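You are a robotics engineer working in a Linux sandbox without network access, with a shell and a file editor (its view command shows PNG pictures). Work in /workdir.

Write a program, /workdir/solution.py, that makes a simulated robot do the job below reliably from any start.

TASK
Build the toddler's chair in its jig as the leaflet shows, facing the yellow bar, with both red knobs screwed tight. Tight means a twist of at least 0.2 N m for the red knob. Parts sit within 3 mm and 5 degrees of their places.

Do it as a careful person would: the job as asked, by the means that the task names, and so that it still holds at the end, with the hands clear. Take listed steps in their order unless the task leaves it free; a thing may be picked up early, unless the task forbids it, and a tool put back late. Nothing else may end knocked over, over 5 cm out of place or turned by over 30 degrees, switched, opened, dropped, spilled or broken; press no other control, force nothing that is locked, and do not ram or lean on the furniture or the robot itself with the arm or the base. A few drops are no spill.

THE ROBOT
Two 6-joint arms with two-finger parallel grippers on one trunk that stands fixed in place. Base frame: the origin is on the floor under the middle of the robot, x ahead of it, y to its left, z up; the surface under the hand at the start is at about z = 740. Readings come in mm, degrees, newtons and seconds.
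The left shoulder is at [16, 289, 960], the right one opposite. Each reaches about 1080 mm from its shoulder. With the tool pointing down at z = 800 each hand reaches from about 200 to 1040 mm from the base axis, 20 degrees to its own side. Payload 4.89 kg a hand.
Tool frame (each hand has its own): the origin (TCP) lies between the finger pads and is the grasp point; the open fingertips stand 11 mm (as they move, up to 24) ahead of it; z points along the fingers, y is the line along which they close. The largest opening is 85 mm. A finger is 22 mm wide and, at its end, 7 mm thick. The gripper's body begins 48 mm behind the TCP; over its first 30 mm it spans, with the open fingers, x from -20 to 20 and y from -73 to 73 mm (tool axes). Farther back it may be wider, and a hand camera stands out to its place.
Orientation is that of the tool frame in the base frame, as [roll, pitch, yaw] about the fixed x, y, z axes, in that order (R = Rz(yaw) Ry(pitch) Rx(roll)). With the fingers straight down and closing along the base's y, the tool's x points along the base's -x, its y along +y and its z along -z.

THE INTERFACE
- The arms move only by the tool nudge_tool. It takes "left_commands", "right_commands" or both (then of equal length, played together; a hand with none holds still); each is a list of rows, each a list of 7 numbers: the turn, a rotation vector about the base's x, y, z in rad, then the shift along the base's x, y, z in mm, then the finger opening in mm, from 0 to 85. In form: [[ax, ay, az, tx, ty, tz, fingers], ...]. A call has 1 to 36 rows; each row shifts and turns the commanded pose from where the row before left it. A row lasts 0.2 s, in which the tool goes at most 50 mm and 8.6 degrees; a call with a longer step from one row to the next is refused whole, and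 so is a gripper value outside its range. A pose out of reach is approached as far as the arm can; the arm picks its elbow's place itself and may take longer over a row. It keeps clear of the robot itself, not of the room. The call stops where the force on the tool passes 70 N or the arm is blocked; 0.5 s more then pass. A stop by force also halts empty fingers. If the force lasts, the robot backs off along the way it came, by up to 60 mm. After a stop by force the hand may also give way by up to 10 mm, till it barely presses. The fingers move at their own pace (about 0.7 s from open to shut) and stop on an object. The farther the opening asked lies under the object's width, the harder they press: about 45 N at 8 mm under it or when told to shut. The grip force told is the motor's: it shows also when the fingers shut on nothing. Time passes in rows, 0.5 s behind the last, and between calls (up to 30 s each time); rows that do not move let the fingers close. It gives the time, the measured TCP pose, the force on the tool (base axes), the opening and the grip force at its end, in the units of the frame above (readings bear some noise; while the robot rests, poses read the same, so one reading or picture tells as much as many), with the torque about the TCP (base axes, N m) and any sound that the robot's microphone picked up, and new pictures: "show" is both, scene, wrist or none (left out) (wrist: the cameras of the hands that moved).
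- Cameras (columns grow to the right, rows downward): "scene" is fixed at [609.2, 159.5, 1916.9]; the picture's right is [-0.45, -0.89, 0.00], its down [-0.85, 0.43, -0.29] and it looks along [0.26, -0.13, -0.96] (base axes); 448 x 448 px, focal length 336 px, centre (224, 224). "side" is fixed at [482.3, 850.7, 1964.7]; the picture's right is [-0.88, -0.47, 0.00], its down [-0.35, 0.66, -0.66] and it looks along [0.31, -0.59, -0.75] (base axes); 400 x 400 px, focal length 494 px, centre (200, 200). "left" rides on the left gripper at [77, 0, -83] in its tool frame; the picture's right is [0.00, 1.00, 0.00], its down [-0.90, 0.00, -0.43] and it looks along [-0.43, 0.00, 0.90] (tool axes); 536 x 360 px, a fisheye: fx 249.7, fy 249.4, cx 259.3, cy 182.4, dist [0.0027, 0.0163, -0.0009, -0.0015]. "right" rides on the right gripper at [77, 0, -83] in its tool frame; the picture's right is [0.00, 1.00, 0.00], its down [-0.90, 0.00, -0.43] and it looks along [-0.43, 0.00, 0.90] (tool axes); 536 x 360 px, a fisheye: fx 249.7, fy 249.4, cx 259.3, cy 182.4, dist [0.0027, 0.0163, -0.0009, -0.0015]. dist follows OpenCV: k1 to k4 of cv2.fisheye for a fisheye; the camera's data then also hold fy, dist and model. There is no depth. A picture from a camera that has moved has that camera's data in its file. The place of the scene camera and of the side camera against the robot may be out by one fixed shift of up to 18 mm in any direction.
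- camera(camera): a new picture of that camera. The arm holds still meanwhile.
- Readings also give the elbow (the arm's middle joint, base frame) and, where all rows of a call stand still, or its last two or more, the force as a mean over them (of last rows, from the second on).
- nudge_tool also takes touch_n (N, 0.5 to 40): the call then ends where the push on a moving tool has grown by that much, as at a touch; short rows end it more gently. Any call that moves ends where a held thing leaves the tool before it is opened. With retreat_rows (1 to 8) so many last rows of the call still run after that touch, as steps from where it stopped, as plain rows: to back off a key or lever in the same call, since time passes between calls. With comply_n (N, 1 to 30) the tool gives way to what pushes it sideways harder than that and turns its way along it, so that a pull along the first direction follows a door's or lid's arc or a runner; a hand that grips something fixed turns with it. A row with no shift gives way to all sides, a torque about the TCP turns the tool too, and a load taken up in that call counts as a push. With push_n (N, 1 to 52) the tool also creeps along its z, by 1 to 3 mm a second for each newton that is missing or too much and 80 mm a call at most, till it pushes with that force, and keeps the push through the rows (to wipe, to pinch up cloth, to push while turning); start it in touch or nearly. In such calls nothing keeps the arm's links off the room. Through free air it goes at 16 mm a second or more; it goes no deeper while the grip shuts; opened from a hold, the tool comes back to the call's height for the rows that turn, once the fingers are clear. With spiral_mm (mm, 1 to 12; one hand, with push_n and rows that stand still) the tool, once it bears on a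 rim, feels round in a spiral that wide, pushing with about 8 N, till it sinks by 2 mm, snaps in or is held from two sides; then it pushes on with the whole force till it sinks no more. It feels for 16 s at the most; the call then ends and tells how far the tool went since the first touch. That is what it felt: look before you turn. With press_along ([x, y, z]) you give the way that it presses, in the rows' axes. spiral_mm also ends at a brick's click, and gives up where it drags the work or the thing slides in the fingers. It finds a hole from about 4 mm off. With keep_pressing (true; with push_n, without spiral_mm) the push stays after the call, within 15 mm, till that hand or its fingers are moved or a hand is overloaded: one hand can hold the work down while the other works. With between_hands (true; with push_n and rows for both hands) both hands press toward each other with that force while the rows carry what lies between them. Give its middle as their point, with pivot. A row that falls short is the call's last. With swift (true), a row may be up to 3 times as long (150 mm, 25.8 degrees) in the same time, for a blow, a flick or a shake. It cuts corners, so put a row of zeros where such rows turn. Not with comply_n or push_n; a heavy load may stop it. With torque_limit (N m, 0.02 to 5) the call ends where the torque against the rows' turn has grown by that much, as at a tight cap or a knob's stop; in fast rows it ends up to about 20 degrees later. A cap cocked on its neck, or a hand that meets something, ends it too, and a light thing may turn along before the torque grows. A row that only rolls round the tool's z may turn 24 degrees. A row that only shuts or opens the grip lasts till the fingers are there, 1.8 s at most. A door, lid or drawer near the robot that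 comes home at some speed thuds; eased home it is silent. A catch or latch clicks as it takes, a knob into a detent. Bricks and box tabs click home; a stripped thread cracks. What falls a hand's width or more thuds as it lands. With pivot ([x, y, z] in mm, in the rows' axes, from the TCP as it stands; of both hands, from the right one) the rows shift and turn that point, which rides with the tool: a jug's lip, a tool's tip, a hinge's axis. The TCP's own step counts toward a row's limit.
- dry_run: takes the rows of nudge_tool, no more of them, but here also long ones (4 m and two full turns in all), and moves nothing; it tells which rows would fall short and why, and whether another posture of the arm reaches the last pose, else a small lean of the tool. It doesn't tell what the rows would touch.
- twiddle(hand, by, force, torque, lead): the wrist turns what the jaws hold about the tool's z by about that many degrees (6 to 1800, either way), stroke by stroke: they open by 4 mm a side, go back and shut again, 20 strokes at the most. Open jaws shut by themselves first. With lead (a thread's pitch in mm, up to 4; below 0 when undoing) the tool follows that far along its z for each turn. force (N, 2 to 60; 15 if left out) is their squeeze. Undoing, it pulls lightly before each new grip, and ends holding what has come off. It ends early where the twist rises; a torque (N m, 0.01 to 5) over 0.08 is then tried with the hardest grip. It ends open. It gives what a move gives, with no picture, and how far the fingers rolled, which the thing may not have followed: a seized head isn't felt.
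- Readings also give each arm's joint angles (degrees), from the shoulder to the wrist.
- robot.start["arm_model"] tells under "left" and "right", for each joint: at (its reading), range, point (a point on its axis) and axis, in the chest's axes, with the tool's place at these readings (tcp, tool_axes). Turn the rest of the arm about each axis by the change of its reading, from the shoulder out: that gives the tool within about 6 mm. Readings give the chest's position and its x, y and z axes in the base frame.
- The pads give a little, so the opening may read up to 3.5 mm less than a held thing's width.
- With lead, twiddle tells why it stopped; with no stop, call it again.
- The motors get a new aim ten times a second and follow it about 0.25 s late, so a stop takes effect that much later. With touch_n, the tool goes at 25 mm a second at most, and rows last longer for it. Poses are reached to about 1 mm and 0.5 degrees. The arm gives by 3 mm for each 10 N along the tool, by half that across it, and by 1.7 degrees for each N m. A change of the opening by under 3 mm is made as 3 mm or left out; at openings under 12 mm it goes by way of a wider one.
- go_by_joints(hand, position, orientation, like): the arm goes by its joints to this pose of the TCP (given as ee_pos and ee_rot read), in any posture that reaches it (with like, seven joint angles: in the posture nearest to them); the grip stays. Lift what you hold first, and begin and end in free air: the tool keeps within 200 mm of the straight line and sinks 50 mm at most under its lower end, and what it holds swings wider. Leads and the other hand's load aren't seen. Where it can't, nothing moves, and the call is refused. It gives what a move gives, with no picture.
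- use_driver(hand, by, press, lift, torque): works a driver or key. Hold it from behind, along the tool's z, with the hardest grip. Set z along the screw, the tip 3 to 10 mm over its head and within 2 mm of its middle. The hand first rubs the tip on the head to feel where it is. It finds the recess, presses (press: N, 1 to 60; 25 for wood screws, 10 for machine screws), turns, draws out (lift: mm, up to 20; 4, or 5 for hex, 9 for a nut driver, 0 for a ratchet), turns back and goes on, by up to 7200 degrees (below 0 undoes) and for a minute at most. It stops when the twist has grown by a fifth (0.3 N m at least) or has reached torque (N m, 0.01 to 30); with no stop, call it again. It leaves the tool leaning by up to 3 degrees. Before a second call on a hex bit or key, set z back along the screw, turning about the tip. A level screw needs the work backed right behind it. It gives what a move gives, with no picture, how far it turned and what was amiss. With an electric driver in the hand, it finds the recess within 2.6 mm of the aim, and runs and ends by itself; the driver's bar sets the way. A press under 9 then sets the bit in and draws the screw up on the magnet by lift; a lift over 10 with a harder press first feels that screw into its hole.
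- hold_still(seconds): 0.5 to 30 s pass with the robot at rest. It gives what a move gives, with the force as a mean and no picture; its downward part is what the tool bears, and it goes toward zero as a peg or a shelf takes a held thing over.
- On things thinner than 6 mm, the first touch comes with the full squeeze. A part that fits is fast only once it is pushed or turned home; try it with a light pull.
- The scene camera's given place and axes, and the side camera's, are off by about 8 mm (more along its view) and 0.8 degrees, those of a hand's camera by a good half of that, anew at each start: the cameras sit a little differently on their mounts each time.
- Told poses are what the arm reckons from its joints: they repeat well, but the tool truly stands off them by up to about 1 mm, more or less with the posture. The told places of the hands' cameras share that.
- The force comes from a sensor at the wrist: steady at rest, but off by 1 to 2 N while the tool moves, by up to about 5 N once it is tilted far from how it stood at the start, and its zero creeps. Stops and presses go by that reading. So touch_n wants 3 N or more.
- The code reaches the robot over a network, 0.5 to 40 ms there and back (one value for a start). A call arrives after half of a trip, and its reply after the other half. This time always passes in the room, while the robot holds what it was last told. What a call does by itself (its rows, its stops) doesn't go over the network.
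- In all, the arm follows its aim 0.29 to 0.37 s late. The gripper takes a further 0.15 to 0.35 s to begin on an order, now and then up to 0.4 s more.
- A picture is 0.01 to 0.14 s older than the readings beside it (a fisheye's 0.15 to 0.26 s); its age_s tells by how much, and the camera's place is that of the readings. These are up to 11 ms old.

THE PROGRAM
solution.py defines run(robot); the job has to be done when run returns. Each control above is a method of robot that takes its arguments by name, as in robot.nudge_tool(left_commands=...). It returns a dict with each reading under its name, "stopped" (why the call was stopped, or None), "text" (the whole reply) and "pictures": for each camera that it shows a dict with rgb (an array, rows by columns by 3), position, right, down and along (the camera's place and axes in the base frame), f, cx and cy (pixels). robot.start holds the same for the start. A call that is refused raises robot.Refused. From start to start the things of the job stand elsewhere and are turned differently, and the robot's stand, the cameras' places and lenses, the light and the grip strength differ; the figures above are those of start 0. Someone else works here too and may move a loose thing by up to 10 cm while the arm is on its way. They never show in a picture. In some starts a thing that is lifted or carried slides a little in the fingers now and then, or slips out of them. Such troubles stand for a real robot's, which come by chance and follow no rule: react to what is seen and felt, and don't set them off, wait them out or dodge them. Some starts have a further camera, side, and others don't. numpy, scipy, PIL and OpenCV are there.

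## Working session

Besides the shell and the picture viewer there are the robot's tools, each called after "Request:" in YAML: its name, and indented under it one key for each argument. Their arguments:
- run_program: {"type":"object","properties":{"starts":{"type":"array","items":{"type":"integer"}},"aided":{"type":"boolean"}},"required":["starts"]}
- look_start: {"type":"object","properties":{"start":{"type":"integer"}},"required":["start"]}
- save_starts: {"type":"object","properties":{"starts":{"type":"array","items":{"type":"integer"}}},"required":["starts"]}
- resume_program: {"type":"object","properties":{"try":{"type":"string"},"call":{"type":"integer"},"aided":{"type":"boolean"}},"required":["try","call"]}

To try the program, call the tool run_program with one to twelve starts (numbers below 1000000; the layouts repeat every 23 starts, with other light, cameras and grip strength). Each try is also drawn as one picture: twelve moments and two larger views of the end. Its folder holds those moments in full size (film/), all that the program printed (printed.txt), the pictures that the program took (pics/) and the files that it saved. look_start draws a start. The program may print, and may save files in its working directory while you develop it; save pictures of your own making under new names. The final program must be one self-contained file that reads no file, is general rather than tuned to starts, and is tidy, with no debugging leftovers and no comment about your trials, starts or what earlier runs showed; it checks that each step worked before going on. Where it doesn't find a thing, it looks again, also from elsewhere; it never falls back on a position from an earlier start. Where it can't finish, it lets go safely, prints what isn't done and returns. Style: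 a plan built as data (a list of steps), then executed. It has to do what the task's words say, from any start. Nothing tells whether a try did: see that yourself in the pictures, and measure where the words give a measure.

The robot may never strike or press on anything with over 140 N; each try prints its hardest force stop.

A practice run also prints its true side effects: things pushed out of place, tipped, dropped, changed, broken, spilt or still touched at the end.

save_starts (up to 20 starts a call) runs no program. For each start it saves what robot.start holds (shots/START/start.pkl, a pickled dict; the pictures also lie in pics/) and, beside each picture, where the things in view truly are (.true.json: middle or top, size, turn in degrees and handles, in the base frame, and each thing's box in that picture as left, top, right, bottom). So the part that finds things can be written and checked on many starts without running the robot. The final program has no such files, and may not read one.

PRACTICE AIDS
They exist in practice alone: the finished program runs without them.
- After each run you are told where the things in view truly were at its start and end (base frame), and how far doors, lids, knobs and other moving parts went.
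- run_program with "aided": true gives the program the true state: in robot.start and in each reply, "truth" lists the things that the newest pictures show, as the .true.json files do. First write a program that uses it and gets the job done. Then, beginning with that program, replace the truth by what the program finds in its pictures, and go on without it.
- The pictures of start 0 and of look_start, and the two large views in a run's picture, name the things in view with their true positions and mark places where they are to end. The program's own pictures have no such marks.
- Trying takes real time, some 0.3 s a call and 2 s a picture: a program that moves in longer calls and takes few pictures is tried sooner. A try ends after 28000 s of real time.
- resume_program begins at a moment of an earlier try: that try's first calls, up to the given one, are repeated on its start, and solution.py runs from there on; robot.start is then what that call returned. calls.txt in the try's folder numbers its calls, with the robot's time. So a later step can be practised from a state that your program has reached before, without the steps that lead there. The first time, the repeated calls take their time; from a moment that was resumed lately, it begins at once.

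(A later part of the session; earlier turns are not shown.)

```bash
cd /workdir && cat src/d_arm.py src/e_search.py src/f_grasp.py
```

```text
# ---------------------------------------------------------------------------
# The arms: where their links lie for a pose of the tool
# ---------------------------------------------------------------------------

SHOULDER = {"left": np.array([60.0, 420.0, 960.0]), "right": np.array([60.0, -420.0, 960.0])}
UPPER_ARM, FOREARM, WRIST_OFFSET, WRIST_LINK, TOOL_LENGTH = 425.0, 392.0, 134.0, 100.0, 242.0


class Postures:
    """The arm of one hand at each of several tool poses; spare is positive where the pose is within reach."""

    def __init__(self, hand, poses):
        poses = np.asarray(poses).reshape(-1, 4, 4)
        side, shoulder = (1 if hand == "left" else -1), SHOULDER[hand]
        x, z = poses[:, :3, 0], poses[:, :3, 2]
        wrist = poses[:, :3, 3] - TOOL_LENGTH * z
        out = wrist - shoulder
        radius = np.maximum(np.hypot(out[:, 0], out[:, 1]), WRIST_OFFSET + 1)
        swing = np.arctan2(out[:, 1], out[:, 0]) + side * np.arcsin(WRIST_OFFSET / radius)
        ahead = np.c_[np.cos(swing), np.sin(swing), np.zeros(len(swing))]
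        normal = np.cross(UP, ahead)
        hinge = unit(np.cross(z, normal))
        bend = wrist - WRIST_LINK * hinge
        forearm_end = bend + side * WRIST_OFFSET * normal
        forward, rise = dot(forearm_end - shoulder, ahead), forearm_end[:, 2] - shoulder[2]
        stretch = np.hypot(forward, rise)
        cosine = (stretch ** 2 + UPPER_ARM ** 2 - FOREARM ** 2) / (2 * stretch * UPPER_ARM)
        upper = np.arctan2(forward, rise) - np.arccos(np.clip(cosine, -1, 1))
        elbow = shoulder + UPPER_ARM * (np.sin(upper)[:, None] * ahead + np.cos(upper)[:, None] * UP)
        pitch = np.degrees(np.arctan2(dot(forearm_end - elbow, ahead), (forearm_end - elbow)[:, 2]) % (2 * math.pi)
                           + np.arctan2(hinge[:, 2], dot(hinge, ahead)))
        sideways = np.degrees(np.arcsin(np.clip(dot(z, normal), -1, 1)))
        roll = np.degrees(np.arccos(np.clip(dot(-hinge, x), -1, 1)))
        self.spare = np.min([UPPER_ARM + FOREARM - 4 - stretch, stretch - 280, radius - 260, 3 * (168 - roll),
                             4 * (72 - np.abs(sideways)), 3 * (pitch + 55), 3 * (269 - pitch)], 0)
        inward = -side * normal
        self.links = [(shoulder + 138 * inward, elbow + 138 * inward, 62), (elbow, elbow + 138 * inward, 62),
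                      (elbow, forearm_end, 44), (forearm_end - 45 * inward, bend, 52),
                      (bend - 15 * hinge, wrist, 45), (wrist - 20 * z, wrist + 60 * z, 42)]

    def clearances(self, solids, limit):
        """How far the links from the elbow on stay from the solids at each pose, up to limit."""
        result = np.full(len(self.spare), float(limit))
        for start, end, radius in self.links[1:]:
            length = np.linalg.norm(end[0] - start[0])
            near = (solids.distances((start + end) / 2) < length / 2 + radius + limit).any(1)
            if near.any():
                balls = start + np.linspace(0, 1, 2 + int(length / 25))[:, None, None] * (end - start)
                gaps = solids.distances(balls.reshape(-1, 3), near).min(0).reshape(balls.shape[:2])
                result = np.minimum(result, gaps.min(0) - radius)
        return result

    def shape(self):
        """The links at the first pose."""
        solids = []
        for start, end, radius in self.links:
            z = unit(end[0] - start[0])
            x = unit(np.cross(z, (0.3, 0.5, 0.8)))
            pose = frame((start[0] + end[0]) / 2, np.c_[x, np.cross(z, x), z])
            solids.append(Solid(pose, (radius, radius, np.linalg.norm(end[0] - start[0]) / 2 + 0.7 * radius), ROBOT, True))
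        return Shape(solids)


# ---------------------------------------------------------------------------
# Search: where does a thing lie?
# ---------------------------------------------------------------------------

CELL, VOXEL = 3.0, 7.0
LEVEL = np.stack(np.meshgrid(np.arange(480, 1230, CELL), np.arange(-780, 780, CELL), [0.0]), -1)[:, :, 0]
SPACE = np.moveaxis(np.mgrid[500:1200:VOXEL, -700:700:VOXEL, TABLE_Z + 1:TABLE_Z + 300:VOXEL], 0, -1)
QUARTER_TURNS = np.array([frame(axes=axes) for axes in Rotation.create_group("O").as_matrix()])
ON_LEVEL, ANYHOW = spreads(20, 20, yaw=8), spreads(10, 10, 10, 10, 10, 10)


def table_colour(views):
    """The colour of the least reddish large area on the table's level."""
    spots = LEVEL[60:-60:4, 50:-40:4] + TABLE_Z * UP
    colours = np.vstack([sample(v.colour, v.project(spots))[v.covers(v.project(spots))] for v in views])
    return np.median(colours[colours[:, 0] < np.percentile(colours[:, 0], 5) + 0.5], 0)


def table_top(views):
    """The table, as far as its colour reaches to the front and to the sides."""
    pixels = [view.project(LEVEL + TABLE_Z * UP) for view in views]
    ayes = sum(view.looks_like(p, TABLE) * view.covers(p) for view, p in zip(views, pixels))
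    votes = sum(1.0 * view.covers(p) for view, p in zip(views, pixels))
    area = cv2.morphologyEx(np.uint8(ayes > 0.55 * votes + 0.2), cv2.MORPH_OPEN, np.ones((7, 7)))
    labels, stats = cv2.connectedComponentsWithStats(area)[1:3]
    x, y, _ = LEVEL[np.isin(labels, 1 + np.flatnonzero(stats[1:, cv2.CC_STAT_AREA] > 2500))].T
    front, sides = np.percentile(x, 0.5) - 2, np.percentile(y, (0.3, 99.7))
    top = box((front, front + 700), sides, (TABLE_Z - 40, TABLE_Z), TABLE, False)
    return Thing("table", np.eye(4), Shape([top]))


def resting(kind, tip, floor):
    """The pose of a thing that rests on a floor, tipped by a rotation, with its middle over the origin."""
    shape = SHAPES[kind]
    middle = apply(tip, shape.body.middle)
    return shift(-middle[0], -middle[1], floor - apply(tip, shape.skin)[:, 2].min()) @ tip


def materials_of(kind):
    material = SHAPES[kind].solids[0].material
    return (WHITE, WOOD) if material == WHITE else (material,)


def placings(kind, rest, evidence, count):
    """The likeliest poses of a resting thing, from how its cross-section matches the evidence on a level."""
    shape = SHAPES[kind]
    heights = apply(rest, shape.skin)[:, 2]
    z = heights.min() + (np.ptp(heights) / 2 if np.ptp(heights) < 50 else 2)
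    ayes, votes = evidence.at(LEVEL + z * UP)
    looks, seen = ayes / (votes + 0.1), votes / (votes + 0.1)
    steps = math.ceil((shape.body.radius + 28) / CELL)
    reach = CELL * np.arange(-steps, steps + 1)
    spots = np.stack(np.meshgrid(reach, reach, [z]), -1).reshape(-1, 3)
    yaws = np.arange(0, 360 / SYMMETRY.get(kind, 1) if lean(rest) < 1 else 360, 30 if kind == "knob" else 4)
    scores = []
    for yaw in yaws:
        gaps = Solids([(Thing(kind, rest), turn("z", yaw) @ rest)]).distances(spots).min(0).reshape(len(reach), -1)
        inside, ring = gaps < 1, np.abs(gaps - 10 - 0.6 * (z - heights.min())) < 6
        scores.append(cv2.filter2D(looks - 0.3 * seen, -1, inside / inside.sum(), borderType=cv2.BORDER_CONSTANT)
                      - cv2.filter2D(looks, -1, 0.7 * ring / ring.sum(), borderType=cv2.BORDER_CONSTANT))
    scores, poses = np.array(scores), []
    while len(poses) < count and scores.max() > 0.08:
        k, row, column = np.unravel_index(scores.argmax(), scores.shape)
        poses.append(frame(LEVEL[row, column]) @ turn("z", yaws[k]) @ rest)
        alike = np.minimum(np.abs(yaws - yaws[k]), yaws[-1] - np.abs(yaws - yaws[k])) < 30
        scores[alike, max(row - 12, 0):row + 13, max(column - 12, 0):column + 13] = 0
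    return poses


def tumbled(kind, evidence, count=2):
    """The likeliest poses of a thing that may lie anyhow, bred to fill the room that the evidence leaves for it."""
    shape, rng, found = SHAPES[kind], np.random.default_rng(0), []
    ayes, votes = evidence.at(SPACE.reshape(len(SPACE), -1, 3))
    field = ((ayes - 0.6 * votes) / (votes + 0.7)).reshape(SPACE.shape[:3])
    middle = frame(shape.body.middle)
    core = shape.core[:120] - shape.body.middle

    def scores(poses):
        return map_coordinates(field, ((placed(poses, core) - SPACE[0, 0, 0]) / VOXEL).T, order=1, cval=-0.5).mean(0)

    while count and (field > 0.15).any():
        poses = twist(np.c_[rng.choice(SPACE[field > 0.15], 8000), rng.normal(0, 2, (8000, 3))])
        for scale in np.geomspace(1, 0.04, 16):
            poses = poses[np.argsort(-scores(poses))[:150]]
            steps = rng.normal(0, scale * rng.random((1500, 6)) * spreads(40, 40, 40, 40, 40, 40))
            poses = np.vstack([poses, np.repeat(poses, 10, 0) @ twist(steps)])
        turned = poses[0] @ QUARTER_TURNS
        for pose in turned[scores(turned) > min(0.5 * scores(turned).max(), scores(turned).max() - 0.1)] @ inverse(middle):
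            if all(max(misplacement(kind, pose, known)) > 20 for known in found):
                found.append(pose)
        near = np.linalg.norm(SPACE - poses[0, :3, 3], axis=3) < shape.body.radius
        field[near], count = np.minimum(field[near], 0), count - 1
    return found


def find(kind, poses, spread, views, things, evidence, also_free=None):
    """The thing that the views bear out best after fitting it from each of the poses, or None; and how well they do.

    The poses in also_free (owner: spreads) are fitted along with it.
    """
    also_free = also_free or {}
    before = {owner: owner.pose for owner in also_free}
    best = (0.0, None, before)
    for pose in poses:
        thing = Thing(kind, pose)
        edges = fit(views, [thing], {thing: spread, **also_free}, things + [thing], (16, 10, 6, 4, 2.5))
        (share, count), (gain, area) = support(edges, thing), evidence.gain(thing)
        merit = 0.7 * share + 0.3 * gain / (area + 100)
        if merit > best[0] and share > 0.4 and count > 15:
            best = (merit, thing, {owner: owner.pose for owner in also_free})
        for owner in also_free:
            owner.pose = before[owner]
    for owner in also_free:
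        owner.pose = best[2][owner]
    return best[1], best[0]


# ---------------------------------------------------------------------------
# Grasps: tool poses in the frame of a part
# ---------------------------------------------------------------------------

class Grasps:
    """Grasps across one width, each in all turns that the part's symmetry allows.

    rated holds (cost, pose), and the entry where the fingers come in at another pose than they hold the part at.
    A rough grasp turns the part in the fingers as they shut, and is good only for fetching it nearer.
    """

    def __init__(self, kind, width, opening, rated, rough=False):
        self.width, self.opening, self.rough = width, opening, rough
        spins = np.array([turn("z", 360 * k / SYMMETRY[kind]) for k in range(SYMMETRY[kind])])
        self.poses, self.entries = (np.array([spins @ row[column] for row in rated]) for column in (1, -1))
        self.costs = np.array([row[0] for row in rated])


def by_tips(point, width, tilt, roll):
    """The tool, leaning along x, with the lowest corners of its pads at the height of the point."""
    tips = np.add(point, 11 * abs(math.sin(math.radians(tilt))) * UP)
    return tool_pose(tips, 0, tilt, roll) @ shift(z=-pad_tip(width))


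def peg_grasps(kind, width, heights, best_tilt):
    """Deep in the fingers, or so shallow that the tips clear a table on which the peg lies."""
    rated = []
    for (rank, z), tilt, roll in itertools.product(enumerate(heights), (30, 40, 50, 60, 75, 90), (0, 180)):
        cost, pose = 0.3 * rank + abs(tilt - best_tilt) / 30 + roll / 150, tool_pose((0, 0, z), 0, tilt, roll)
        corner = width / 2 - 2.3 - 11 * math.cos(math.radians(tilt))
        rated += [(cost, pose @ shift(z=-6)), (cost + 1.5, shift(corner) @ pose @ shift(z=-pad_tip(width)))]
    return [Grasps(kind, width, round(width) + 14, rated)]


def bar_grasps(kind, places):
    """Across a bar's width or height from either face, and rough ones that lean over a bar too far off."""
    _, width, height = np.ptp(SHAPES[kind].skin, axis=0)
    families = []
    for across, deep, rolls in ((width, height, (0, 180)), (height, width, (90, 270))):
        rated = [(abs(x) / 30 + abs(tilt) / 60 + flip / 900 + (roll > 0),
                  about((0, 0, height / 2), turn("x", roll)) @ by_tips((x, 0, (height - deep) / 2 + 2.5), across, tilt, flip))
                 for x in places for tilt in (0, 15, 30, 45, 55, 64) for flip in (0, 180) for roll in rolls]
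        families.append(Grasps(kind, across, round(across) + 16, rated))
    rated, opening = [], round(width) + 18
    for x, tilt, flip, side, leaning, skew in itertools.product(
            places, (0, 20, 40, 55), (0, 180), (-1, 1), (6, 10, 13, 17, 21, 28, 35), (0, 12)):
        pose = turn("z", side * skew) @ turn("x", side * leaning) @ tool_pose((0, 0, 0), 0, tilt, flip)
        corners = apply(pose, [(u, v * (gap / 2 + thick), pad_tip(gap)) for gap, thick in ((width, 0), (opening, 7))
                               for v in (-1, 1) for u in (-11, 11)])
        pads = corners[:4].reshape(2, 2, 3)
        middle, rise = pads[np.arange(2), pads[..., 2].argmin(1)], 1.8 - corners[:, 2].min()
        if middle[:, 2].max() + rise < height - 3.5 and (tilt or not skew):
            rated.append((2 + abs(x) / 80 + tilt / 100 + leaning / 10 + skew / 12,
                          by_tips((x, 0, middle[:, 2].mean() + rise), width, tilt, flip),
                          shift(x - pads[..., 0].mean(), -middle[:, 1].mean(), rise) @ pose))
    return families + [Grasps(kind, width, opening, rated, rough=True)]


# The seat is scooped off its stand: the lower finger slides under its front edge and lifts it, then the fingers shut.
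SCOOP_LIFT = shift(5, 0, 45) @ about((-113, 0, 0.5), turn("y", -12))


def seat_grasps():
    return [Grasps("seat", 16, 40, [(0, tool_pose((-113, 0, 8), 0, 90, roll), tool_pose((-102, 0, 17.5), 0, 64, roll))
                                    for roll in (90, -90)])]


@functools.lru_cache(maxsize=None)
def grasps_of(kind):
    if kind == "seat":
        return seat_grasps()
    if kind == "knob":
        rated = [(abs(tilt - 53) / 15, by_tips((4 + 11 * math.cos(math.radians(tilt)), 0, 2.2), 27, tilt, 0))
                 for tilt in (45, 53, 60, 66)]
        return [Grasps(kind, 27, 39, rated)]
    if kind in BARS:
        return bar_grasps(kind, {"side": (24, -24, 45, -45, 70, -70), "cross": (0, 30, -30, 55, -55, 102, -102, 111, -111),
                                 "rail": (0, 22, -22, 45, -45, 70, -70, 100, -100)}[kind])
    return peg_grasps(kind, *{"leg": (22, (116, 98), 40), "post": (22, (146, 128), 50), "spindle": (17.6, (112, 135), 50)}[kind])
```

```bash
cd /workdir && cat src/g_plan.py src/h_cell.py
```

```text
# ---------------------------------------------------------------------------
# Planning: routes, and by which hand and grasp a part gets where
# ---------------------------------------------------------------------------

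MARGIN, HOVER, STANDOFF = 16.0, 14.0, 60.0
SCOOP_ROOM = Shape([box((-300, -110), 110, (-22, 60))])
APPROACH = ((0, 1.2), (6, 3.5), (16, 3.5), (30, 4), (45, 5), (STANDOFF, 7))


def moved(poses, by):
    result = np.array(poses, float)
    result[..., :3, 3] += by
    return result


def arm_at(hand, tool, opening):
    """The gripper and the links of an arm, as things."""
    return [Thing("gripper", np.eye(4), gripper_shape(round(opening)), hand),
            Thing("links", np.eye(4), Postures(hand, tool).shape())]


class Room:
    """What one hand has to stay clear of: the loose things, and the other arm with its load at some poses of its tool."""

    def __init__(self, hand, things, other_tools=(), other_opening=85):
        self.hand = hand
        self.solids = Solids([(thing, thing.pose) for thing in things if thing.hand is None])
        loads = [thing for thing in things if thing.hand == other(hand)]
        self.other_arm = Solids([(thing, tool @ thing.pose if thing.hand else thing.pose) for tool in other_tools
                                 for thing in arm_at(other(hand), tool, other_opening) + loads])

    def clearances(self, poses, opening, load=None, spare=0.0):
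        """How far gripper, load and arm stay from everything at each pose, up to MARGIN; negative out of reach."""
        result = np.where(Postures(self.hand, poses).spare > spare, MARGIN, -999.0)
        reached, gripper = np.flatnonzero(result > 0), gripper_shape(round(opening)).body
        for start in range(0, len(reached), 150):
            which = reached[start:start + 150]
            arm, gaps = Postures(self.hand, poses[which]), []
            for solids, extra in ((self.solids, 0), (self.other_arm, 20)):
                gaps += [solids.clearances(gripper, poses[which], MARGIN + extra) - extra,
                         arm.clearances(solids, MARGIN + extra) - extra]
                if load:
                    gaps.append(solids.clearances(load.shape.body, poses[which] @ load.pose, MARGIN + extra) - extra)
            result[which] = np.min(gaps, 0)
        return result

    def access(self, poses, grasps, part, rise=0.0):
        """For tool poses at a part: how easily open fingers get in and out (-inf for not at all), and the way out.

        With rise, the shut fingers also have to come down from that high.
        """
        flat, own = poses.reshape(-1, 4, 4), Solids([(part, part.pose)])
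        ease, ways = np.full(len(flat), -np.inf), np.zeros((len(flat), 3))
        usable = np.flatnonzero(self.clearances(flat, grasps.width, spare=3) > 1.2)
        for height in np.linspace(0, rise, 4)[1:] if rise else ():
            usable = usable[self.clearances(moved(flat[usable], height * UP), grasps.width, spare=3) > 3]
        back = -flat[:, :3, 2]
        for way in (back, np.tile(UP, (len(flat), 1)), unit(back * (1, 1, 0))):
            live, total = usable[np.isinf(ease[usable]) & (np.linalg.norm(way[usable], axis=1) > 0.5)], np.zeros(len(flat))
            for distance, margin in APPROACH:
                there = moved(flat[live], distance * way[live])
                gaps = self.clearances(there, grasps.opening)
                total[live] += gaps
                live = live[(gaps > margin) & (own.clearances(gripper_shape(grasps.opening).body, there, 2) > 0.5)]
            ease[live], ways[live] = 1.5 * total[live] / (MARGIN * len(APPROACH)), way[live]
        spare = np.minimum(Postures(self.hand, flat).spare, Postures(self.hand, moved(flat, rise * UP)).spare)
        ease += 1.5 * np.sqrt(np.clip(spare, 0, 50) / 50) + 0.2 * dot(flat[:, :3, 2], unit((flat[:, :3, 3] - SHOULDER[self.hand]) * (1, 1, 0)))
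        return ease.reshape(poses.shape[:-2]), ways.reshape(poses.shape[:-2] + (3,))

    def route(self, start, goal, opening, load=None, persist=True):
        """Tool poses of a free way from start to goal, or None. Near its ends the way may be as tight as they are."""
        ends = np.array([start, goal])
        at_ends = self.clearances(ends, opening, load, spare=-30)
        least_spare = min(0, Postures(self.hand, ends).spare.min() - 1)

        def free(poses):
            away = np.linalg.norm(poses[None, :, :3, 3] - ends[:, None, :3, 3], axis=2)
            needed = (at_ends[:, None] - 1.2 + 0.15 * np.maximum(away - 40, 0)).min(0)
            return self.clearances(poses, opening, load, least_spare) > np.minimum(needed, MARGIN - 1)

        attitudes = (start, goal, between(start, goal, 0.5)[0], tool_pose((0, 0, 0), 0, 30))
        nodes = [moved(end, (-back, 0, up)) for end in ends for back in (0, 70, 170)
                 for up in (0, 40, 100, 170, 260) if back or up]
        nodes += [moved(end, -80 * end[:3, 2]) for end in ends]
        nodes += [frame((x, y, z), pose[:3, :3]) for pose in attitudes for y in ends[:, 1, 3]
                  for x, z in ((650, 1000), (680, 1150))]
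        path = lazy_path([start, *nodes, goal], free)
        winding = None if path or not persist else explored(start, goal, free)
        return path or winding and (lazy_path(winding, free) or winding)


def travel_costs(starts, ends):
    cosine = (np.einsum("aij,bij->ab", starts[:, :3, :3], ends[:, :3, :3]) - 1) / 2
    distance = np.linalg.norm(starts[:, None, :3, 3] - ends[:, :3, 3], axis=2)
    return distance + 120 * np.arccos(np.clip(cosine, -1, 1)) + 25


def lazy_path(nodes, free):
    """The shortest way from the first node to the last over the others, testing only the stretches that it tries."""
    nodes = np.array([nodes[0], *itertools.compress(nodes[1:-1], free(np.array(nodes))[1:]), nodes[-1]])
    costs, last, tested = travel_costs(nodes, nodes), len(nodes) - 1, set()
    for _ in range(250):
        before, path = dijkstra(costs, indices=last, return_predecessors=True)[1], [0]
        if before[0] < 0:
            break
        while path[-1] != last:
            path.append(before[path[-1]])
        for a, b in without(zip(path, path[1:]), *tested):
            if not all(free(line(nodes[a], nodes[b], *pace)).all() for pace in ((40, 15), (7, 3))):
                costs[a, b] = costs[b, a] = 0
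                break
            tested.add((a, b))
        else:
            return list(nodes[path])
    return None


def explored(start, goal, free):
    """Some free way from start to goal, found by two random trees that grow till they meet, or None."""
    rng, trees = np.random.default_rng(0), ([[start]], [[goal]])
    for count in range(700):
        first_tree, second_tree = trees[count % 2], trees[1 - count % 2]
        origin = first_tree[rng.integers(len(first_tree))][-1]
        step = rng.uniform(0.2, 1.5) * rng.normal((-30, 0, 30, 0, 0, 0), spreads(80, 80, 60, 15, 15, 25))
        aim = about(origin[:3, 3], twist(step)) @ origin
        for tree in (first_tree, second_tree):
            branch = tree[travel_costs(np.array([branch[-1] for branch in tree]), aim[None]).argmin()]
            way = line(branch[-1], aim, 7, 3)
            reached = np.append(free(way[1:]), False).argmin()
            if reached < min(2, len(way) - 1):
                break
            aim = way[reached]
            tree.append(branch + [aim])
        else:
            if reached == len(way) - 1:
                return trees[0][-1] + trees[1][-1][-2::-1]
    return None


class Transfer:
    """How one hand takes a part, and the pose that it brings the part to."""

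    def __init__(self, hand, part, grasps, index, way, goal, score):
        self.hand, self.part, self.grasps, self.way, self.goal, self.score = hand, part, grasps, way, goal, score
        self.entry, self.hold, self.row = grasps.entries[index], grasps.poses[index], index[0]


class Transfers:
    """All ways to take a part where it lies."""

    def __init__(self, part, things):
        self.part, self.rooms = part, [Room(hand, without(things, part)) for hand in HANDS]
        self.takings = {}

    def taking(self, room, grasps):
        """The grasps that can be had, the best first, with their ease and way in each turn."""
        if (room, grasps) not in self.takings:
            ease, ways = room.access(self.part.pose @ grasps.entries, grasps, self.part)
            ease -= grasps.costs[:, None]
            rows = np.argsort(-ease.max(1))[:np.isfinite(ease).any(1).sum()]
            self.takings[room, grasps] = rows, ease[rows], ways[rows]
        return self.takings[room, grasps]

    def exist(self):
        return any(len(self.taking(room, grasps)[0]) for grasps in grasps_of(self.part.kind) for room in self.rooms)

    def to(self, goal, rise, staging=False):
        """The best transfer to the goal, coming down from rise above it, or None."""
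        best = None
        for grasps, room in itertools.product(grasps_of(self.part.kind), self.rooms):
            if grasps.rough and (not staging or best and not best.grasps.rough):
                continue
            rows, taking, ways = (column[:60 if staging else None] for column in self.taking(room, grasps))
            if len(rows):
                starts, ends = self.part.pose @ grasps.poses[rows], goal @ grasps.poses[rows]
                leaving = room.access(ends, grasps, Thing(self.part.kind, goal), rise)[0]
                alike = np.einsum("naij,nbij->nab", starts[..., :3, :3], ends[..., :3, :3])
                scores = taking[:, :, None] + leaving[:, None, :] + 0.2 * alike
                n, a, b = np.unravel_index(scores.argmax(), scores.shape)
                if scores.max() > (best.score if best else -np.inf):
                    spun = ends[n, b] @ inverse(grasps.poses[rows[n], a])
                    best = Transfer(room.hand, self.part, grasps, (rows[n], a), ways[n, a], spun, scores.max())
        return best


def first(things, kind):
    return next(thing for thing in things if thing.kind == kind)


def staging_spots(kind, tip, things):
    """Free poses for a part on the table, unlike each other, the roomiest near the jig's front first."""
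    table, jig, body = first(things, "table"), first(things, "jig"), SHAPES[kind].body
    low, high, rest = table.shape.skin.min(0), table.shape.skin.max(0), resting(kind, tip, TABLE_Z)
    places = itertools.product(np.arange(low[0] + 35, 1000, 20), np.arange(low[1] + 110, high[1] - 110, 35), (0,))
    yaws = range(0, 360 // SYMMETRY[kind] if tip[2, 2] > 0.99 else 360, 30)
    spots = np.array([frame(place) @ turn("z", yaw) @ rest for place in places for yaw in yaws])
    solids = Solids([(thing, thing.pose) for thing in without(things, table) if not thing.hand])
    gaps = np.concatenate([solids.clearances(body, spots[k:k + 200], 45) for k in range(0, len(spots), 200)])
    front = (body.centres @ spots[:, 0, :3].T - body.radii[:, None]).min(0) + spots[:, 0, 3]
    costs = np.linalg.norm(spots[:, :2, 3] - (690, jig.pose[1, 3] - 120), axis=1) - 6 * gaps - 3 * np.minimum(front - low[0], 60)
    spots = spots[[k for k in np.argsort(costs) if gaps[k] > 18 and front[k] > low[0] + 5]]
    while len(spots):
        yield spots[0]
        spots = spots[np.linalg.norm(spots[:, :3] @ (100, 0, 0, 0) - spots[0, :3] @ (100, 0, 0, 0), axis=1)
                      + np.linalg.norm(spots[:, :3, 3] - spots[0, :3, 3], axis=1) > 85]


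def tips_for(part):
    """The attitudes in which to set a part down, the best first; a peg is laid flat."""
    if part.kind in PEGS:
        return TIPS[part.kind][1:]
    return sorted(TIPS[part.kind], key=lambda tip: -tip[2, :3] @ part.pose[2, :3])


def staging(part, things, later, goal, rise):
    """A transfer that sets the part down on the table so that it can go on to the goal among the later things."""
    transfers, later, choices = Transfers(part, things), without(later, part), []
    scoop_room = [Thing("room", seat.pose, SCOOP_ROOM) for seat in things if seat.kind == "seat" and seat.pose[2, 3] < 800]
    if transfers.exist():
        for spot in itertools.islice(staging_spots(part.kind, tips_for(part)[0], without(things, part) + later + scoop_room), 30):
            transfer = transfers.to(spot, HOVER, staging=True)
            onward = transfer and Transfers(Thing(part.kind, transfer.goal), later).to(goal, rise)
            if onward:
                choices.append((transfer.score + onward.score, transfer))
            if len(choices) == 4:
                break
    return max(choices, key=lambda choice: choice[0])[1] if choices else None


def blockers(part, things, loose):
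    """As few as possible of the nearby loose things without which the part could be taken."""
    middle, gone = pivot_of(part)[:3, 3], []
    for thing in sorted(without(loose, part), key=lambda thing: np.linalg.norm(pivot_of(thing)[:3, 3] - middle))[:8]:
        gone.append(thing)
        if Transfers(part, without(things, *gone)).exist():
            for spared in gone[:-1]:
                if Transfers(part, without(things, *without(gone, spared))).exist():
                    gone.remove(spared)
            return gone
    return []


# ---------------------------------------------------------------------------
# The robot: readings, moves and pictures
# ---------------------------------------------------------------------------

class Mishap(Exception):
    """Something did not go as planned."""


class Cell:
    def __init__(self, robot):
        self.robot, self.reply = robot, robot.start
        self.aims = {hand: self.tool(hand) for hand in HANDS}
        self.openings = {hand: min(85.0, self.gap(hand)) for hand in HANDS}
        self.cameras, self.last_views = {hand: Camera() for hand in HANDS}, {}

    def tool(self, hand):
        axes = Rotation.from_euler("xyz", self.reply[hand + "_ee_rot"], degrees=True).as_matrix()
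        return frame(self.reply[hand + "_ee_pos"], axes)

    def gap(self, hand):
        return max(0.0, self.reply[hand + "_finger_gap"])

    def torque_about(self, hand, point):
        """The torque on the tool about the upright axis through a point."""
        lever = self.tool(hand)[:3, 3] - point
        return self.reply[hand + "_ft_torque"][2] + np.cross(lever, self.reply[hand + "_contact_force"])[2] / 1000

    def play(self, hand, poses, **options):
        """Send the tool through the poses, one a row; returns why it stopped early, if it did."""
        for start in range(0, len(poses), 36):
            chunk = poses[start:start + 36]
            rows = [[*rotation_between(a, b).tolist(), *(b - a)[:3, 3].tolist(), float(self.openings[hand])]
                    for a, b in zip([self.aims[hand], *chunk], chunk)]
            try:
                self.reply = self.robot.nudge_tool(**{hand + "_commands": rows}, **options)
            except self.robot.Refused as refusal:
                raise Mishap(f"a move was refused: {refusal}") from refusal
            distance, angle = gap_between(self.tool(hand), chunk[-1])
            stopped = self.reply["stopped"] or (distance > 12 or angle > 5) and "the arm fell short"
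            self.aims[hand] = self.tool(hand) if stopped else chunk[-1]
            if stopped and "left the tool" in stopped:
                raise Mishap("the part slipped out of the fingers")
            if stopped:
                return stopped
        return None

    def settle(self, hand):
        """Count further moves from where the tool truly stands; it has to be in free air."""
        self.aims[hand] = self.tool(hand)

    def glide(self, hand, goal, pace=1.0):
        """Go straight to the goal through free air, starting and ending gently."""
        distance, angle = gap_between(self.aims[hand], goal)
        count = 1 + math.ceil(max(distance / 30, angle / 5.3) / pace)
        shares = (1 - np.cos(np.linspace(0, math.pi, count + 1)[1:])) / 2
        stopped = self.play(hand, between(self.aims[hand], goal, [*shares, 1]))
        if stopped:
            raise Mishap(stopped)
        self.settle(hand)

    def feel(self, hand, goal, force, step=1.0):
        """Go slowly towards the goal till a touch of that force; returns the distance left."""
        self.play(hand, line(self.aims[hand], goal, step, 1.0)[1:], touch_n=force)
        return gap_between(self.tool(hand), goal)[0]

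    def rest(self, seconds):
        self.reply = self.robot.hold_still(seconds=seconds)

    def grip(self, hand, opening):
        if opening != self.openings[hand]:
            self.openings[hand] = opening
            self.play(hand, [self.aims[hand]])

    def arms(self, tools):
        return [thing for hand in HANDS for thing in arm_at(hand, tools[hand], self.gap(hand))]

    def look(self, *hands):
        """Views of this moment by the cameras of these hands."""
        tools, offsets = {hand: self.tool(hand) for hand in HANDS}, {hand: Offset() for hand in HANDS}
        for hand in hands:
            picture = self.robot.camera(camera=hand)["pictures"][hand]
            self.last_views[hand] = View(picture, hand, self.cameras[hand], tools, offsets, self.arms(tools))
        return [self.last_views[hand] for hand in hands]
```

```bash
cd /workdir && cat src/i_job.py
```

```text
# ---------------------------------------------------------------------------
# The job: what is known of the table, and the actions that the plan is made of
# ---------------------------------------------------------------------------

# Poses of the left tool as (position, azimuth, tilt); those of the right tool mirror them.
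PARK = ((560, 480, 1120), 0, 10)
OVERLOOKS = (((700, 400, 1120), 0, 5), ((900, 380, 1070), -65, 25), ((870, 150, 1080), -40, 10),
             ((700, 40, 1060), -15, 25), ((780, 20, 1070), 35, 20))
# Tool poses whose camera looks past the fingers at the origin: by direction, then by distance.
LOOKOUTS = np.array([[tool_pose((0, 0, 0), azimuth, tilt, roll) @ shift(0.3 * away - 77, 0, 83 - 0.95 * away)
                      for away in (190, 250, 320)]
                     for azimuth in range(0, 360, 20)
                     for tilt, roll in ((5, 0), (25, 0), (45, 0), (60, 0), (60, 180), (85, 180), (75, 90), (75, -90))])

TOOL_SPREADS = spreads(0.8, 0.8, 0.8, 0.12, 0.12, 0.12)
HOLD_SPREADS = spreads(3, 1, 3, 0.7, 3, 0.7)
SLIDES = grid(spreads(15, 0, 15, pitch=18), spreads(2.5, 1, 2.5, 1, 2, 1))
SPIRAL = np.array([(r * math.cos(0.55 * k), r * math.sin(0.55 * k), 0)
                   for k, r in enumerate([*np.linspace(0, 1, 33), 0.7, 0.3, 0])])
CONFIRMED = 0.5
THREAD_LEAD, TIGHT = 1.0, 0.28


def mirrored(hand, position, azimuth, tilt):
    side = 1 if hand == "left" else -1
    return tool_pose(np.multiply(position, (1, side, 1)), side * azimuth, tilt)


class Place:
    """Where a part belongs in the jig's frame.

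    It meets the others at entry above that, is stirred that far along its x and y if it sticks, and is let go at drop.
    """

    def __init__(self, kind, home, entry, drop=0.0, stir=(2, 2)):
        self.kind, self.home, self.entry, self.drop, self.stir = kind, home, entry, drop, stir
        self.rise = entry - drop + HOVER


class Job:
    def __init__(self, robot):
        self.cell, self.built, self.surveys, self.transfer = Cell(robot), {}, 0, None
        self.things = [Thing("unseen", np.eye(4), Shape([box((540, 1300), 1800, (700, 1000))]))]

    # What is known

    def home(self, place):
        return first(self.things, "jig").pose @ place.home

    def goal(self, place):
        return moved(self.home(place), place.drop * UP)

    def loose(self, *kinds):
        return [thing for thing in without(self.things, *self.built.values()) if thing.kind in kinds and not thing.hand]

    def load(self, hand):
        return next((thing for thing in self.things if thing.hand == hand), None)

    def room(self, hand, *also):
        """The room of a hand, with the other arm where it is and at further poses of its tool."""
        return Room(hand, self.things, [self.cell.tool(other(hand)), *also], self.cell.gap(other(hand)))

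    def later(self, place):
        """The things as they will stand when it is the turn of a place."""
        earlier = [p for p in PLACES[:PLACES.index(place)] if p not in self.built]
        used = self.loose(*{p.kind for p in earlier} - {place.kind})
        return without(self.things, *used) + [Thing(p.kind, self.home(p)) for p in earlier]

    # Moving about

    def travel(self, hand, goal, opening=None):
        """Go to the goal by a free route, and arrive with that opening."""
        load = self.load(hand)
        if opening is not None:
            self.cell.grip(hand, min(opening, self.cell.openings[hand]))
        path = self.room(hand).route(self.cell.tool(hand), goal, self.cell.gap(hand), load)
        if path is None:
            raise Mishap("there is no free way")
        for pose in path[1:]:
            gap = self.cell.gap(hand)
            self.cell.glide(hand, pose, 0.6 if load else 1.0)
            if load and self.cell.gap(hand) < gap - 6:
                raise Mishap(f"the {load.kind} slipped out")
        if opening is not None:
            self.cell.grip(hand, opening)

    def park(self, hand):
        if gap_between(self.cell.tool(hand), mirrored(hand, *PARK))[0] > 10:
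            self.travel(hand, mirrored(hand, *PARK), 85)

    # Finding things

    def overview(self):
        """Views of the table from above, from somewhat other places each time."""
        views, rng = [], np.random.default_rng(self.surveys)
        for hand in HANDS:
            self.park(other(hand))
            for overlook in OVERLOOKS:
                pose = moved(mirrored(hand, *overlook), min(self.surveys, 1) * rng.uniform((-50, -50, -20), (20, 50, 30)))
                poses = np.array([moved(pose, (-back, 0, back / 2)) for back in (0, 60, 120, 180)])
                for pose in poses[self.room(hand).clearances(poses, 85) >= MARGIN][:1]:
                    self.travel(hand, pose, 85)
                    views += self.cell.look(hand)
            self.park(hand)
        self.surveys += 1
        return views

    def find_fixtures(self, views):
        """Find the table and the large things on it, and with them how the cameras sit."""
        for hand, camera in self.cell.cameras.items():
            camera.table_colour = table_colour([view for view in views if view.hand == hand])
        things, mounts = [table_top(views)], {camera: spreads(4, 4, 4, 0.5, 0.5, 0.5) for camera in self.cell.cameras.values()}
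        for kind, floor in (("seat", TABLE_Z + 22), ("jig", TABLE_Z), ("leaflet", TABLE_Z - 1.5), ("rack", TABLE_Z)):
            evidence = Evidence(views, things, materials_of(kind))
            poses = placings(kind, resting(kind, np.eye(4), floor), evidence, 6)
            thing, _ = find(kind, poses, ON_LEVEL, views, things, evidence, {} if kind == "leaflet" else mounts)
            if thing:
                things.append(thing)
            elif kind != "leaflet":
                raise Mishap(f"the {kind} was not found")
        things += [Thing(kind, first(things, "rack").pose @ socket) for kind, socket in RACK_SOCKETS]
        marks = [thing for thing in things if thing.kind not in ("table", "leaflet")]
        free = {**mounts, **{thing: spreads(5, 5, yaw=3) for thing in marks},
                **{view.offsets[view.hand]: 0.6 * TOOL_SPREADS for view in views}}
        fit(views, marks, free, things, (6, 4, 2.5))
        self.things = things + [Thing("stand", moved(first(things, "seat").pose, -22 * UP))]

    def confirm(self, views, thing, spread, least):
        """Fit a thing to the views; False where they show less than that share of its edges."""
        free = {thing: spread, **({views[0].offsets[views[0].hand]: TOOL_SPREADS} if len(views) == 1 else {})}
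        share, count = support(fit(views, [thing], free, self.things), thing)
        return share > least or count < 15

    def search(self, kind, views, known):
        """Look for a part at known poses or lying as it came, else for one that lies any other way."""
        evidence = Evidence(views, self.things, materials_of(kind))
        usual = resting(kind, np.eye(4), TABLE_Z + (22 if kind in ("seat", "knob") else 0))
        part, merit = find(kind, known + placings(kind, usual, evidence, 4), ON_LEVEL, views, self.things, evidence)
        if merit < 0.78:
            floors = [TABLE_Z, TABLE_Z + 24] + [seat.pose[2, 3] + 16 for seat in self.built.values() if seat.kind == "seat"]
            poses = [pose for tip in TIPS[kind] for floor in floors
                     for pose in placings(kind, resting(kind, tip, floor), evidence, 2)]
            another, its_merit = find(kind, poses + tumbled(kind, evidence), ANYHOW, views, self.things, evidence)
            if its_merit > merit + 0.05:
                part, merit = another, its_merit
                part.pose[2, 3] += max(0, TABLE_Z - apply(part.pose, part.shape.skin)[:, 2].min())
        return part if merit > 0.45 else None

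    def missing(self):
        return [kind for kind, count in KIT.items() for _ in range(count - sum(t.kind == kind for t in self.things))]

    def survey(self):
        """Bring what is known up to date with new views, and with further ones while a part is missing."""
        for _ in range(3):
            views = self.overview()
            if not self.loose("jig"):
                self.find_fixtures(views)
            for leaflet in self.loose("leaflet"):
                self.confirm(views, leaflet, spreads(20, 20, yaw=5), 0)
            doubted = [part for part in self.loose(*KIT) if not self.confirm(views, part, spreads(3, 3, yaw=2), 0.72)]
            self.things = without(self.things, *doubted)
            for kind in self.missing():
                place = next(p for p in PLACES if p.kind == kind and p not in self.built)
                known = [part.pose for part in doubted if part.kind == kind] + [self.goal(place)]
                self.things += filter(None, [self.search(kind, views, known)])
            if not self.missing():
                return

    def sight(self, hand, part):
        """Fix where a part lies from close by."""
        before, views = part.pose, self.cell.look(hand)
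        if not self.confirm(views, part, spreads(1.5, 1.5, yaw=1.5), 0.3) or misplacement(part.kind, part.pose, before)[0] > 8:
            raise Mishap(f"the {part.kind} is not where it was")

    # Taking and leaving

    def take(self, transfer):
        hand, part, grasps, self.transfer = transfer.hand, transfer.part, transfer.grasps, transfer
        self.park(other(hand))
        self.travel(hand, moved(part.pose @ transfer.entry, STANDOFF * transfer.way), grasps.opening)
        self.sight(hand, part)
        entry = part.pose @ transfer.entry
        self.cell.glide(hand, moved(entry, 40 * transfer.way))
        if self.cell.feel(hand, entry, 7, step=4) > 2:
            self.cell.glide(hand, moved(self.cell.tool(hand), 40 * transfer.way))
            raise Mishap(f"the fingers met something on their way to the {part.kind}")
        if part.kind == "seat":
            self.cell.glide(hand, part.pose @ SCOOP_LIFT @ transfer.entry, 0.2)
        if grasps.rough:
            self.cell.play(hand, [moved(self.cell.aims[hand], -3.5 * UP)] * 2)
        self.cell.grip(hand, 0)
        if not grasps.width - 4 < self.cell.gap(hand) < grasps.width + (10 if grasps.rough else 2.5):
            self.cell.grip(hand, grasps.opening)
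            self.cell.glide(hand, moved(entry, STANDOFF * transfer.way))
            raise Mishap(f"the fingers missed the {part.kind}")
        lifts = np.array([moved(self.cell.aims[hand], height * UP) for height in (3, 10, 20, 35, 50)])
        part.hand, part.pose = hand, inverse(transfer.hold)
        self.cell.glide(hand, lifts[(self.room(hand).clearances(lifts, grasps.width, part) + np.arange(5) / 9).argmax()], 0.4)

    def release(self, part):
        """Open the fingers and draw them back."""
        hand, tool, grasps = part.hand, self.cell.tool(part.hand), self.transfer.grasps
        room, rested = Room(hand, without(self.things, part)), Thing(part.kind, tool @ part.pose)
        ease, way = room.access(tool[None], grasps, rested)
        self.cell.grip(hand, grasps.opening)
        part.hand, part.pose = None, rested.pose
        self.cell.glide(hand, moved(self.cell.aims[hand], STANDOFF * (way[0] if np.isfinite(ease[0]) else -tool[:3, 2])), 0.5)

    def set_down(self, part, spot):
        hand, target = part.hand, spot @ inverse(part.pose)
        self.travel(hand, moved(target, 2 * HOVER * UP))
        self.cell.feel(hand, moved(target, -6 * UP), 3.5, step=1.5)
        self.release(part)
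        part.pose = spot
        if not self.confirm(self.cell.look(hand), part, spreads(6, 6, yaw=5), 0.3):
            raise Mishap(f"the {part.kind} does not lie where it was put")

    def put_away(self, part):
        """Get a held part out of the hand: the seat onto its stand, any other onto the table."""
        hand, transfer = part.hand, self.transfer
        if part.kind == "seat":
            rest = moved(first(self.things, "stand").pose, 22 * UP)
            raised = rest @ SCOOP_LIFT @ transfer.entry @ inverse(transfer.hold) @ inverse(part.pose)
            self.travel(hand, moved(raised, 40 * UP))
            self.cell.feel(hand, raised, 5, step=2)
            self.cell.grip(hand, transfer.grasps.opening)
            part.hand, part.pose = None, rest
            self.cell.glide(hand, rest @ transfer.entry, 0.2)
            return self.cell.glide(hand, moved(rest @ transfer.entry, STANDOFF * transfer.way), 0.5)
        room, grasps = Room(hand, without(self.things, part)), transfer.grasps
        spins = np.array([turn("z", 360 * k / SYMMETRY[part.kind]) for k in range(SYMMETRY[part.kind])])
        for tip in tips_for(Thing(part.kind, self.cell.tool(hand) @ part.pose)):
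            for spot in itertools.islice(staging_spots(part.kind, tip, self.things), 30):
                for raised in (moved(spot, height * UP) for height in (0, 7, 14)):
                    ease = room.access(raised @ spins @ inverse(part.pose), grasps, Thing(part.kind, raised), 2 * HOVER)[0]
                    if np.isfinite(ease).any():
                        return self.set_down(part, spot @ spins[ease.argmax()])
        raise Mishap(f"there is no place to put the {part.kind} down")

    def clear_hands(self):
        self.cell.rest(2)
        for hand in sorted(HANDS, key=lambda hand: self.load(hand) is not None):
            part = self.load(hand)
            if part and self.cell.gap(hand) < 4:
                self.things.remove(part)
            elif part:
                self.put_away(part)
            self.park(hand)

    def recover(self):
        if self.transfer:
            self.transfer.grasps.costs[self.transfer.row] += 0.4
        self.clear_hands()
        self.survey()

    def stage(self, part, place, later):
        """Move a part to where it can go on to its place; False if there is no way to."""
        transfer = staging(part, self.things, later, self.goal(place), place.rise)
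        if transfer:
            self.take(transfer)
            self.set_down(part, transfer.goal)
        return transfer is not None

    def lay_out(self):
        """Fetch those bars nearer that could not be taken to their places when their turn comes."""
        for part in self.loose(*BARS):
            place = next(p for p in PLACES if p.kind == part.kind and p not in self.built)
            if not Transfers(part, self.later(place)).to(self.goal(place), place.rise):
                self.stage(part, place, self.later(place))

    def transfer_to(self, place):
        """A transfer of some part to the place, after moving it, or what is in its way, if need be."""
        goal = self.goal(place)
        for _ in range(4):
            parts = self.loose(place.kind)
            transfers = [t for t in (Transfers(part, self.things).to(goal, place.rise) for part in parts) if t]
            if transfers:
                return max(transfers, key=lambda transfer: transfer.score)
            if not any(self.stage(part, place, self.things) or self.clear_way(part) for part in parts):
                break
        raise Mishap(f"no {place.kind} can be had")

    def clear_way(self, part):
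        for blocker in blockers(part, self.things, self.loose(*without(KIT, "seat"))):
            place = next(p for p in PLACES if p.kind == blocker.kind and p not in self.built)
            if self.stage(blocker, place, self.later(place)):
                return True
        return False

    # Fitting parts

    def marks(self, place):
        """The jig and the built parts that are next to a place."""
        body, home = SHAPES[place.kind].body, self.home(place)[None]
        return [thing for thing in [first(self.things, "jig"), *self.built.values()]
                if Solids([(thing, thing.pose)]).clearances(body, home, 45)[0] < 45]

    def watch(self, part, place):
        """Bring the other hand's camera to a new place where it tells the most about the hovering part."""
        hand, watcher, marks = part.hand, other(part.hand), self.marks(place)
        poses = moved(LOOKOUTS, moved(self.home(place), place.entry * UP)[:3, 3])
        room = self.room(watcher, moved(self.cell.tool(hand), -place.rise * UP))
        clear = (room.clearances(poses.reshape(-1, 4, 4), 85, spare=10) >= MARGIN).reshape(poses.shape[:2])
        poses = poses[clear.any(1), clear.argmax(1)[clear.any(1)]]
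        poses = poses[travel_costs(poses, self.cell.tool(watcher)[None])[:, 0] > 150]
        offsets = {h: Offset() for h in HANDS}
        free = {part: HOLD_SPREADS, **{offset: 2 * TOOL_SPREADS for offset in offsets.values()}}

        def edges_from(camera_hand, pose):
            tools = {hand: self.cell.tool(hand), watcher: pose}
            view = self.cell.last_views[camera_hand].imagined(tools, offsets, self.cell.arms(tools))
            return edges_of([view], marks + [part], self.things)

        own, poses = edges_from(hand, self.cell.tool(watcher)), poses[::1 + len(poses) // 70]
        for k in np.argsort([doubt(own + edges_from(watcher, pose), part, free) for pose in poses])[:12]:
            if room.route(self.cell.tool(watcher), poses[k], 85, persist=False):
                return self.travel(watcher, poses[k], 85)
        raise Mishap("there is no place to watch from")

    def gauge(self, part, place):
        """Find how the part sits in the fingers; returns its pose against the chair."""
        views, marks = self.cell.look(*HANDS), self.marks(place)
        free = {offset: TOOL_SPREADS for offset in views[0].offsets.values()}
        free.update({camera: 0.5 * TOOL_SPREADS for camera in self.cell.cameras.values()})
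        fit(views, marks, free, self.things, (5, 3))
        before, fits = part.pose, []
        evidence = Evidence(views, without(self.things, part), materials_of(part.kind), 2)
        for part.pose in (before, *sweep(views, part, self.things, evidence, SLIDES)):
            share, count = support(fit(views, [part], {part: HOLD_SPREADS}, self.things), part)
            fits.append((evidence.gain(part)[0] + 12 * share * count, share, part.pose))
        _, share, part.pose = max(fits, key=lambda candidate: candidate[0])
        if share < 0.35:
            part.pose = before
            raise Mishap(f"the {part.kind} is not seen in the fingers")
        fit(views, marks + [part], {**free, part: HOLD_SPREADS}, self.things, (3, 2))
        return views[0].pose_of(part)

    def align(self, part, place, goal):
        """Bring the part straight over its goal; returns the pose of the tool that puts it there."""
        for _ in range(4):
            pose = self.gauge(part, place)
            if SYMMETRY[part.kind] > 4:
                goal = goal @ turn("z", heading(inverse(goal) @ pose))
            target = goal @ inverse(pose) @ self.cell.tool(part.hand)
            distance, angle = misplacement(part.kind, pose, moved(goal, place.rise * UP))
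            self.cell.glide(part.hand, moved(target, place.rise * UP), 0.4)
            if distance < 2 and angle < 1.5:
                return target
        raise Mishap(f"the {part.kind} does not stay over its place")

    def insert(self, part, place, target):
        """Lower the part, stirring it a little where it has to find its way in; True if it went all the way."""
        hand, entry = part.hand, place.rise - HOVER
        self.cell.glide(hand, moved(target, (entry + 5) * UP))
        for force in (5, 6, 8):
            self.cell.feel(hand, moved(target, -min(1.5, 3 - place.drop / 3) * UP), force, 2.0 if entry > 50 else 1.0)
            height = (self.cell.tool(hand) - target)[2, 3]
            if height < 3:
                return self.is_at(self.gauge(part, place), self.goal(place), part.kind)
            stir = SPIRAL * (*place.stir, 0) @ self.home(place)[:3, :3].T
            self.cell.play(hand, [moved(target, (height - 1.5) * UP + aside) for aside in stir])
            if force > 5 and (self.cell.tool(hand) - target)[2, 3] > height - 0.8:
                break
        return False

    @staticmethod
    def is_at(pose, goal, kind):
        distance, angle = misplacement(kind, pose, goal)
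        return abs(pose[2, 3] - goal[2, 3]) < 3 and distance < 5 and angle < 2.5 + 2 * (kind in ("knob", "post"))

    def build(self, place):
        transfer = self.transfer_to(place)
        hand, part, goal = transfer.hand, transfer.part, transfer.goal
        self.take(transfer)
        self.travel(hand, moved(goal @ inverse(part.pose), place.rise * UP))
        for _ in range(4):
            self.watch(part, place)
            if self.insert(part, place, self.align(part, place, goal)):
                break
            self.cell.glide(hand, moved(self.cell.aims[hand], (place.rise - (self.cell.tool(hand) @ part.pose - goal)[2, 3]) * UP), 0.4)
        else:
            raise Mishap(f"the {part.kind} does not go in")
        self.release(part)
        home = part.pose = goal if part.kind == "knob" else moved(goal, -place.drop * UP)
        views, marks = self.cell.look(*HANDS), self.marks(place)
        free = {offset: TOOL_SPREADS for offset in views[0].offsets.values()}
        fit(views, marks, free, self.things, (4, 2.5))
        share, _ = support(fit(views, marks + [part], {**free, part: spreads(0.7, 0.7, 4, 1, 1, 1)}, self.things), part)
        if share < CONFIRMED or not self.is_at(part.pose, home, part.kind):
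            raise Mishap(f"the {part.kind} is not home")
        part.pose, self.built[place] = home, part

    # Screwing

    def stroke(self, knob, place):
        """A hand, its tool poses in the knob's frame along a long clockwise stroke, and its way in at the first."""
        grasps, best = grasps_of("knob")[0], (0.0,)
        for hand in HANDS:
            room = Room(hand, without(self.things, knob))
            ease, ways = room.access(moved(knob.pose, (self.home(place) - knob.pose)[:3, 3]) @ grasps.poses,
                                     grasps, Thing("knob", self.home(place)), place.drop)
            for row, start, count in itertools.product(range(len(ease)), range(24), range(4, 10)):
                run = (start - np.arange(count)) % 24
                score = count + 2 * ease[row, run].min() - 2 * grasps.costs[row]
                if score > best[0]:
                    best = (score, hand, grasps.poses[row, run], ways[row, run])
        if len(best) == 1:
            raise Mishap("the knob is out of reach")
        return best[1:]

    def tighten(self, place):
        """Turn a knob stroke by stroke, in small steps near the end of its thread, till it is tight."""
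        knob, cell, opening = self.built[place], self.cell, grasps_of("knob")[0].opening
        hand, stations, ways = self.stroke(knob, place)
        self.park(other(hand))
        self.travel(hand, moved(knob.pose @ stations[-1], STANDOFF * ways[-1]), opening)
        view, = cell.look(hand)
        fit([view], self.marks(place), {view.offsets[hand]: TOOL_SPREADS}, self.things, (5, 3))
        knob.pose = moved(knob.pose, (apply(view.tools[hand] @ inverse(view.tool(hand)), self.home(place)[:3, 3])
                                      - knob.pose[:3, 3]) * (1, 1, 0))
        cell.glide(hand, moved(knob.pose @ stations[-1], 40 * ways[-1]))
        if cell.feel(hand, knob.pose @ stations[-1], 7, step=4) > 2:
            raise Mishap("the fingers met something on their way to the knob")

        def swing(poses, lead=0.0):
            """Go through the poses, sinking with the thread; returns the twist on the tool at the last."""
            path = []
            for pose in poses:
                knob.pose[2, 3] = max(knob.pose[2, 3] - lead * 15 / 360, self.home(place)[2, 3])
                path += list(between(path[-1] if path else cell.aims[hand], knob.pose @ pose, (0.5, 1)))
            cell.play(hand, path + path[-1:])
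            return cell.torque_about(hand, knob.pose[:3, 3])

        idle = [swing([station]) for station in stations[::-1]][::-1]
        for _ in range(4000 // (15 * (len(stations) - 1))):
            cell.grip(hand, 10)
            if cell.gap(hand) < 23:
                cell.grip(hand, opening)
                raise Mishap("the fingers missed the knob")
            pace = len(stations) - 1 if (knob.pose - self.home(place))[2, 3] > 1.3 else 1
            for k in range(pace, len(stations), pace):
                held = swing(stations[k + 1 - pace:k + 1], THREAD_LEAD)
                if held - idle[k] > TIGHT:
                    break
            cell.grip(hand, opening)
            cell.settle(hand)
            idle[k] = cell.torque_about(hand, knob.pose[:3, 3])
            if pace == 1 and held - idle[k] > TIGHT:
                return cell.glide(hand, moved(cell.tool(hand), STANDOFF * ways[k]), 0.5)
            swing(stations[k - 1::-1])
        raise Mishap("the knob does not get tight")
```

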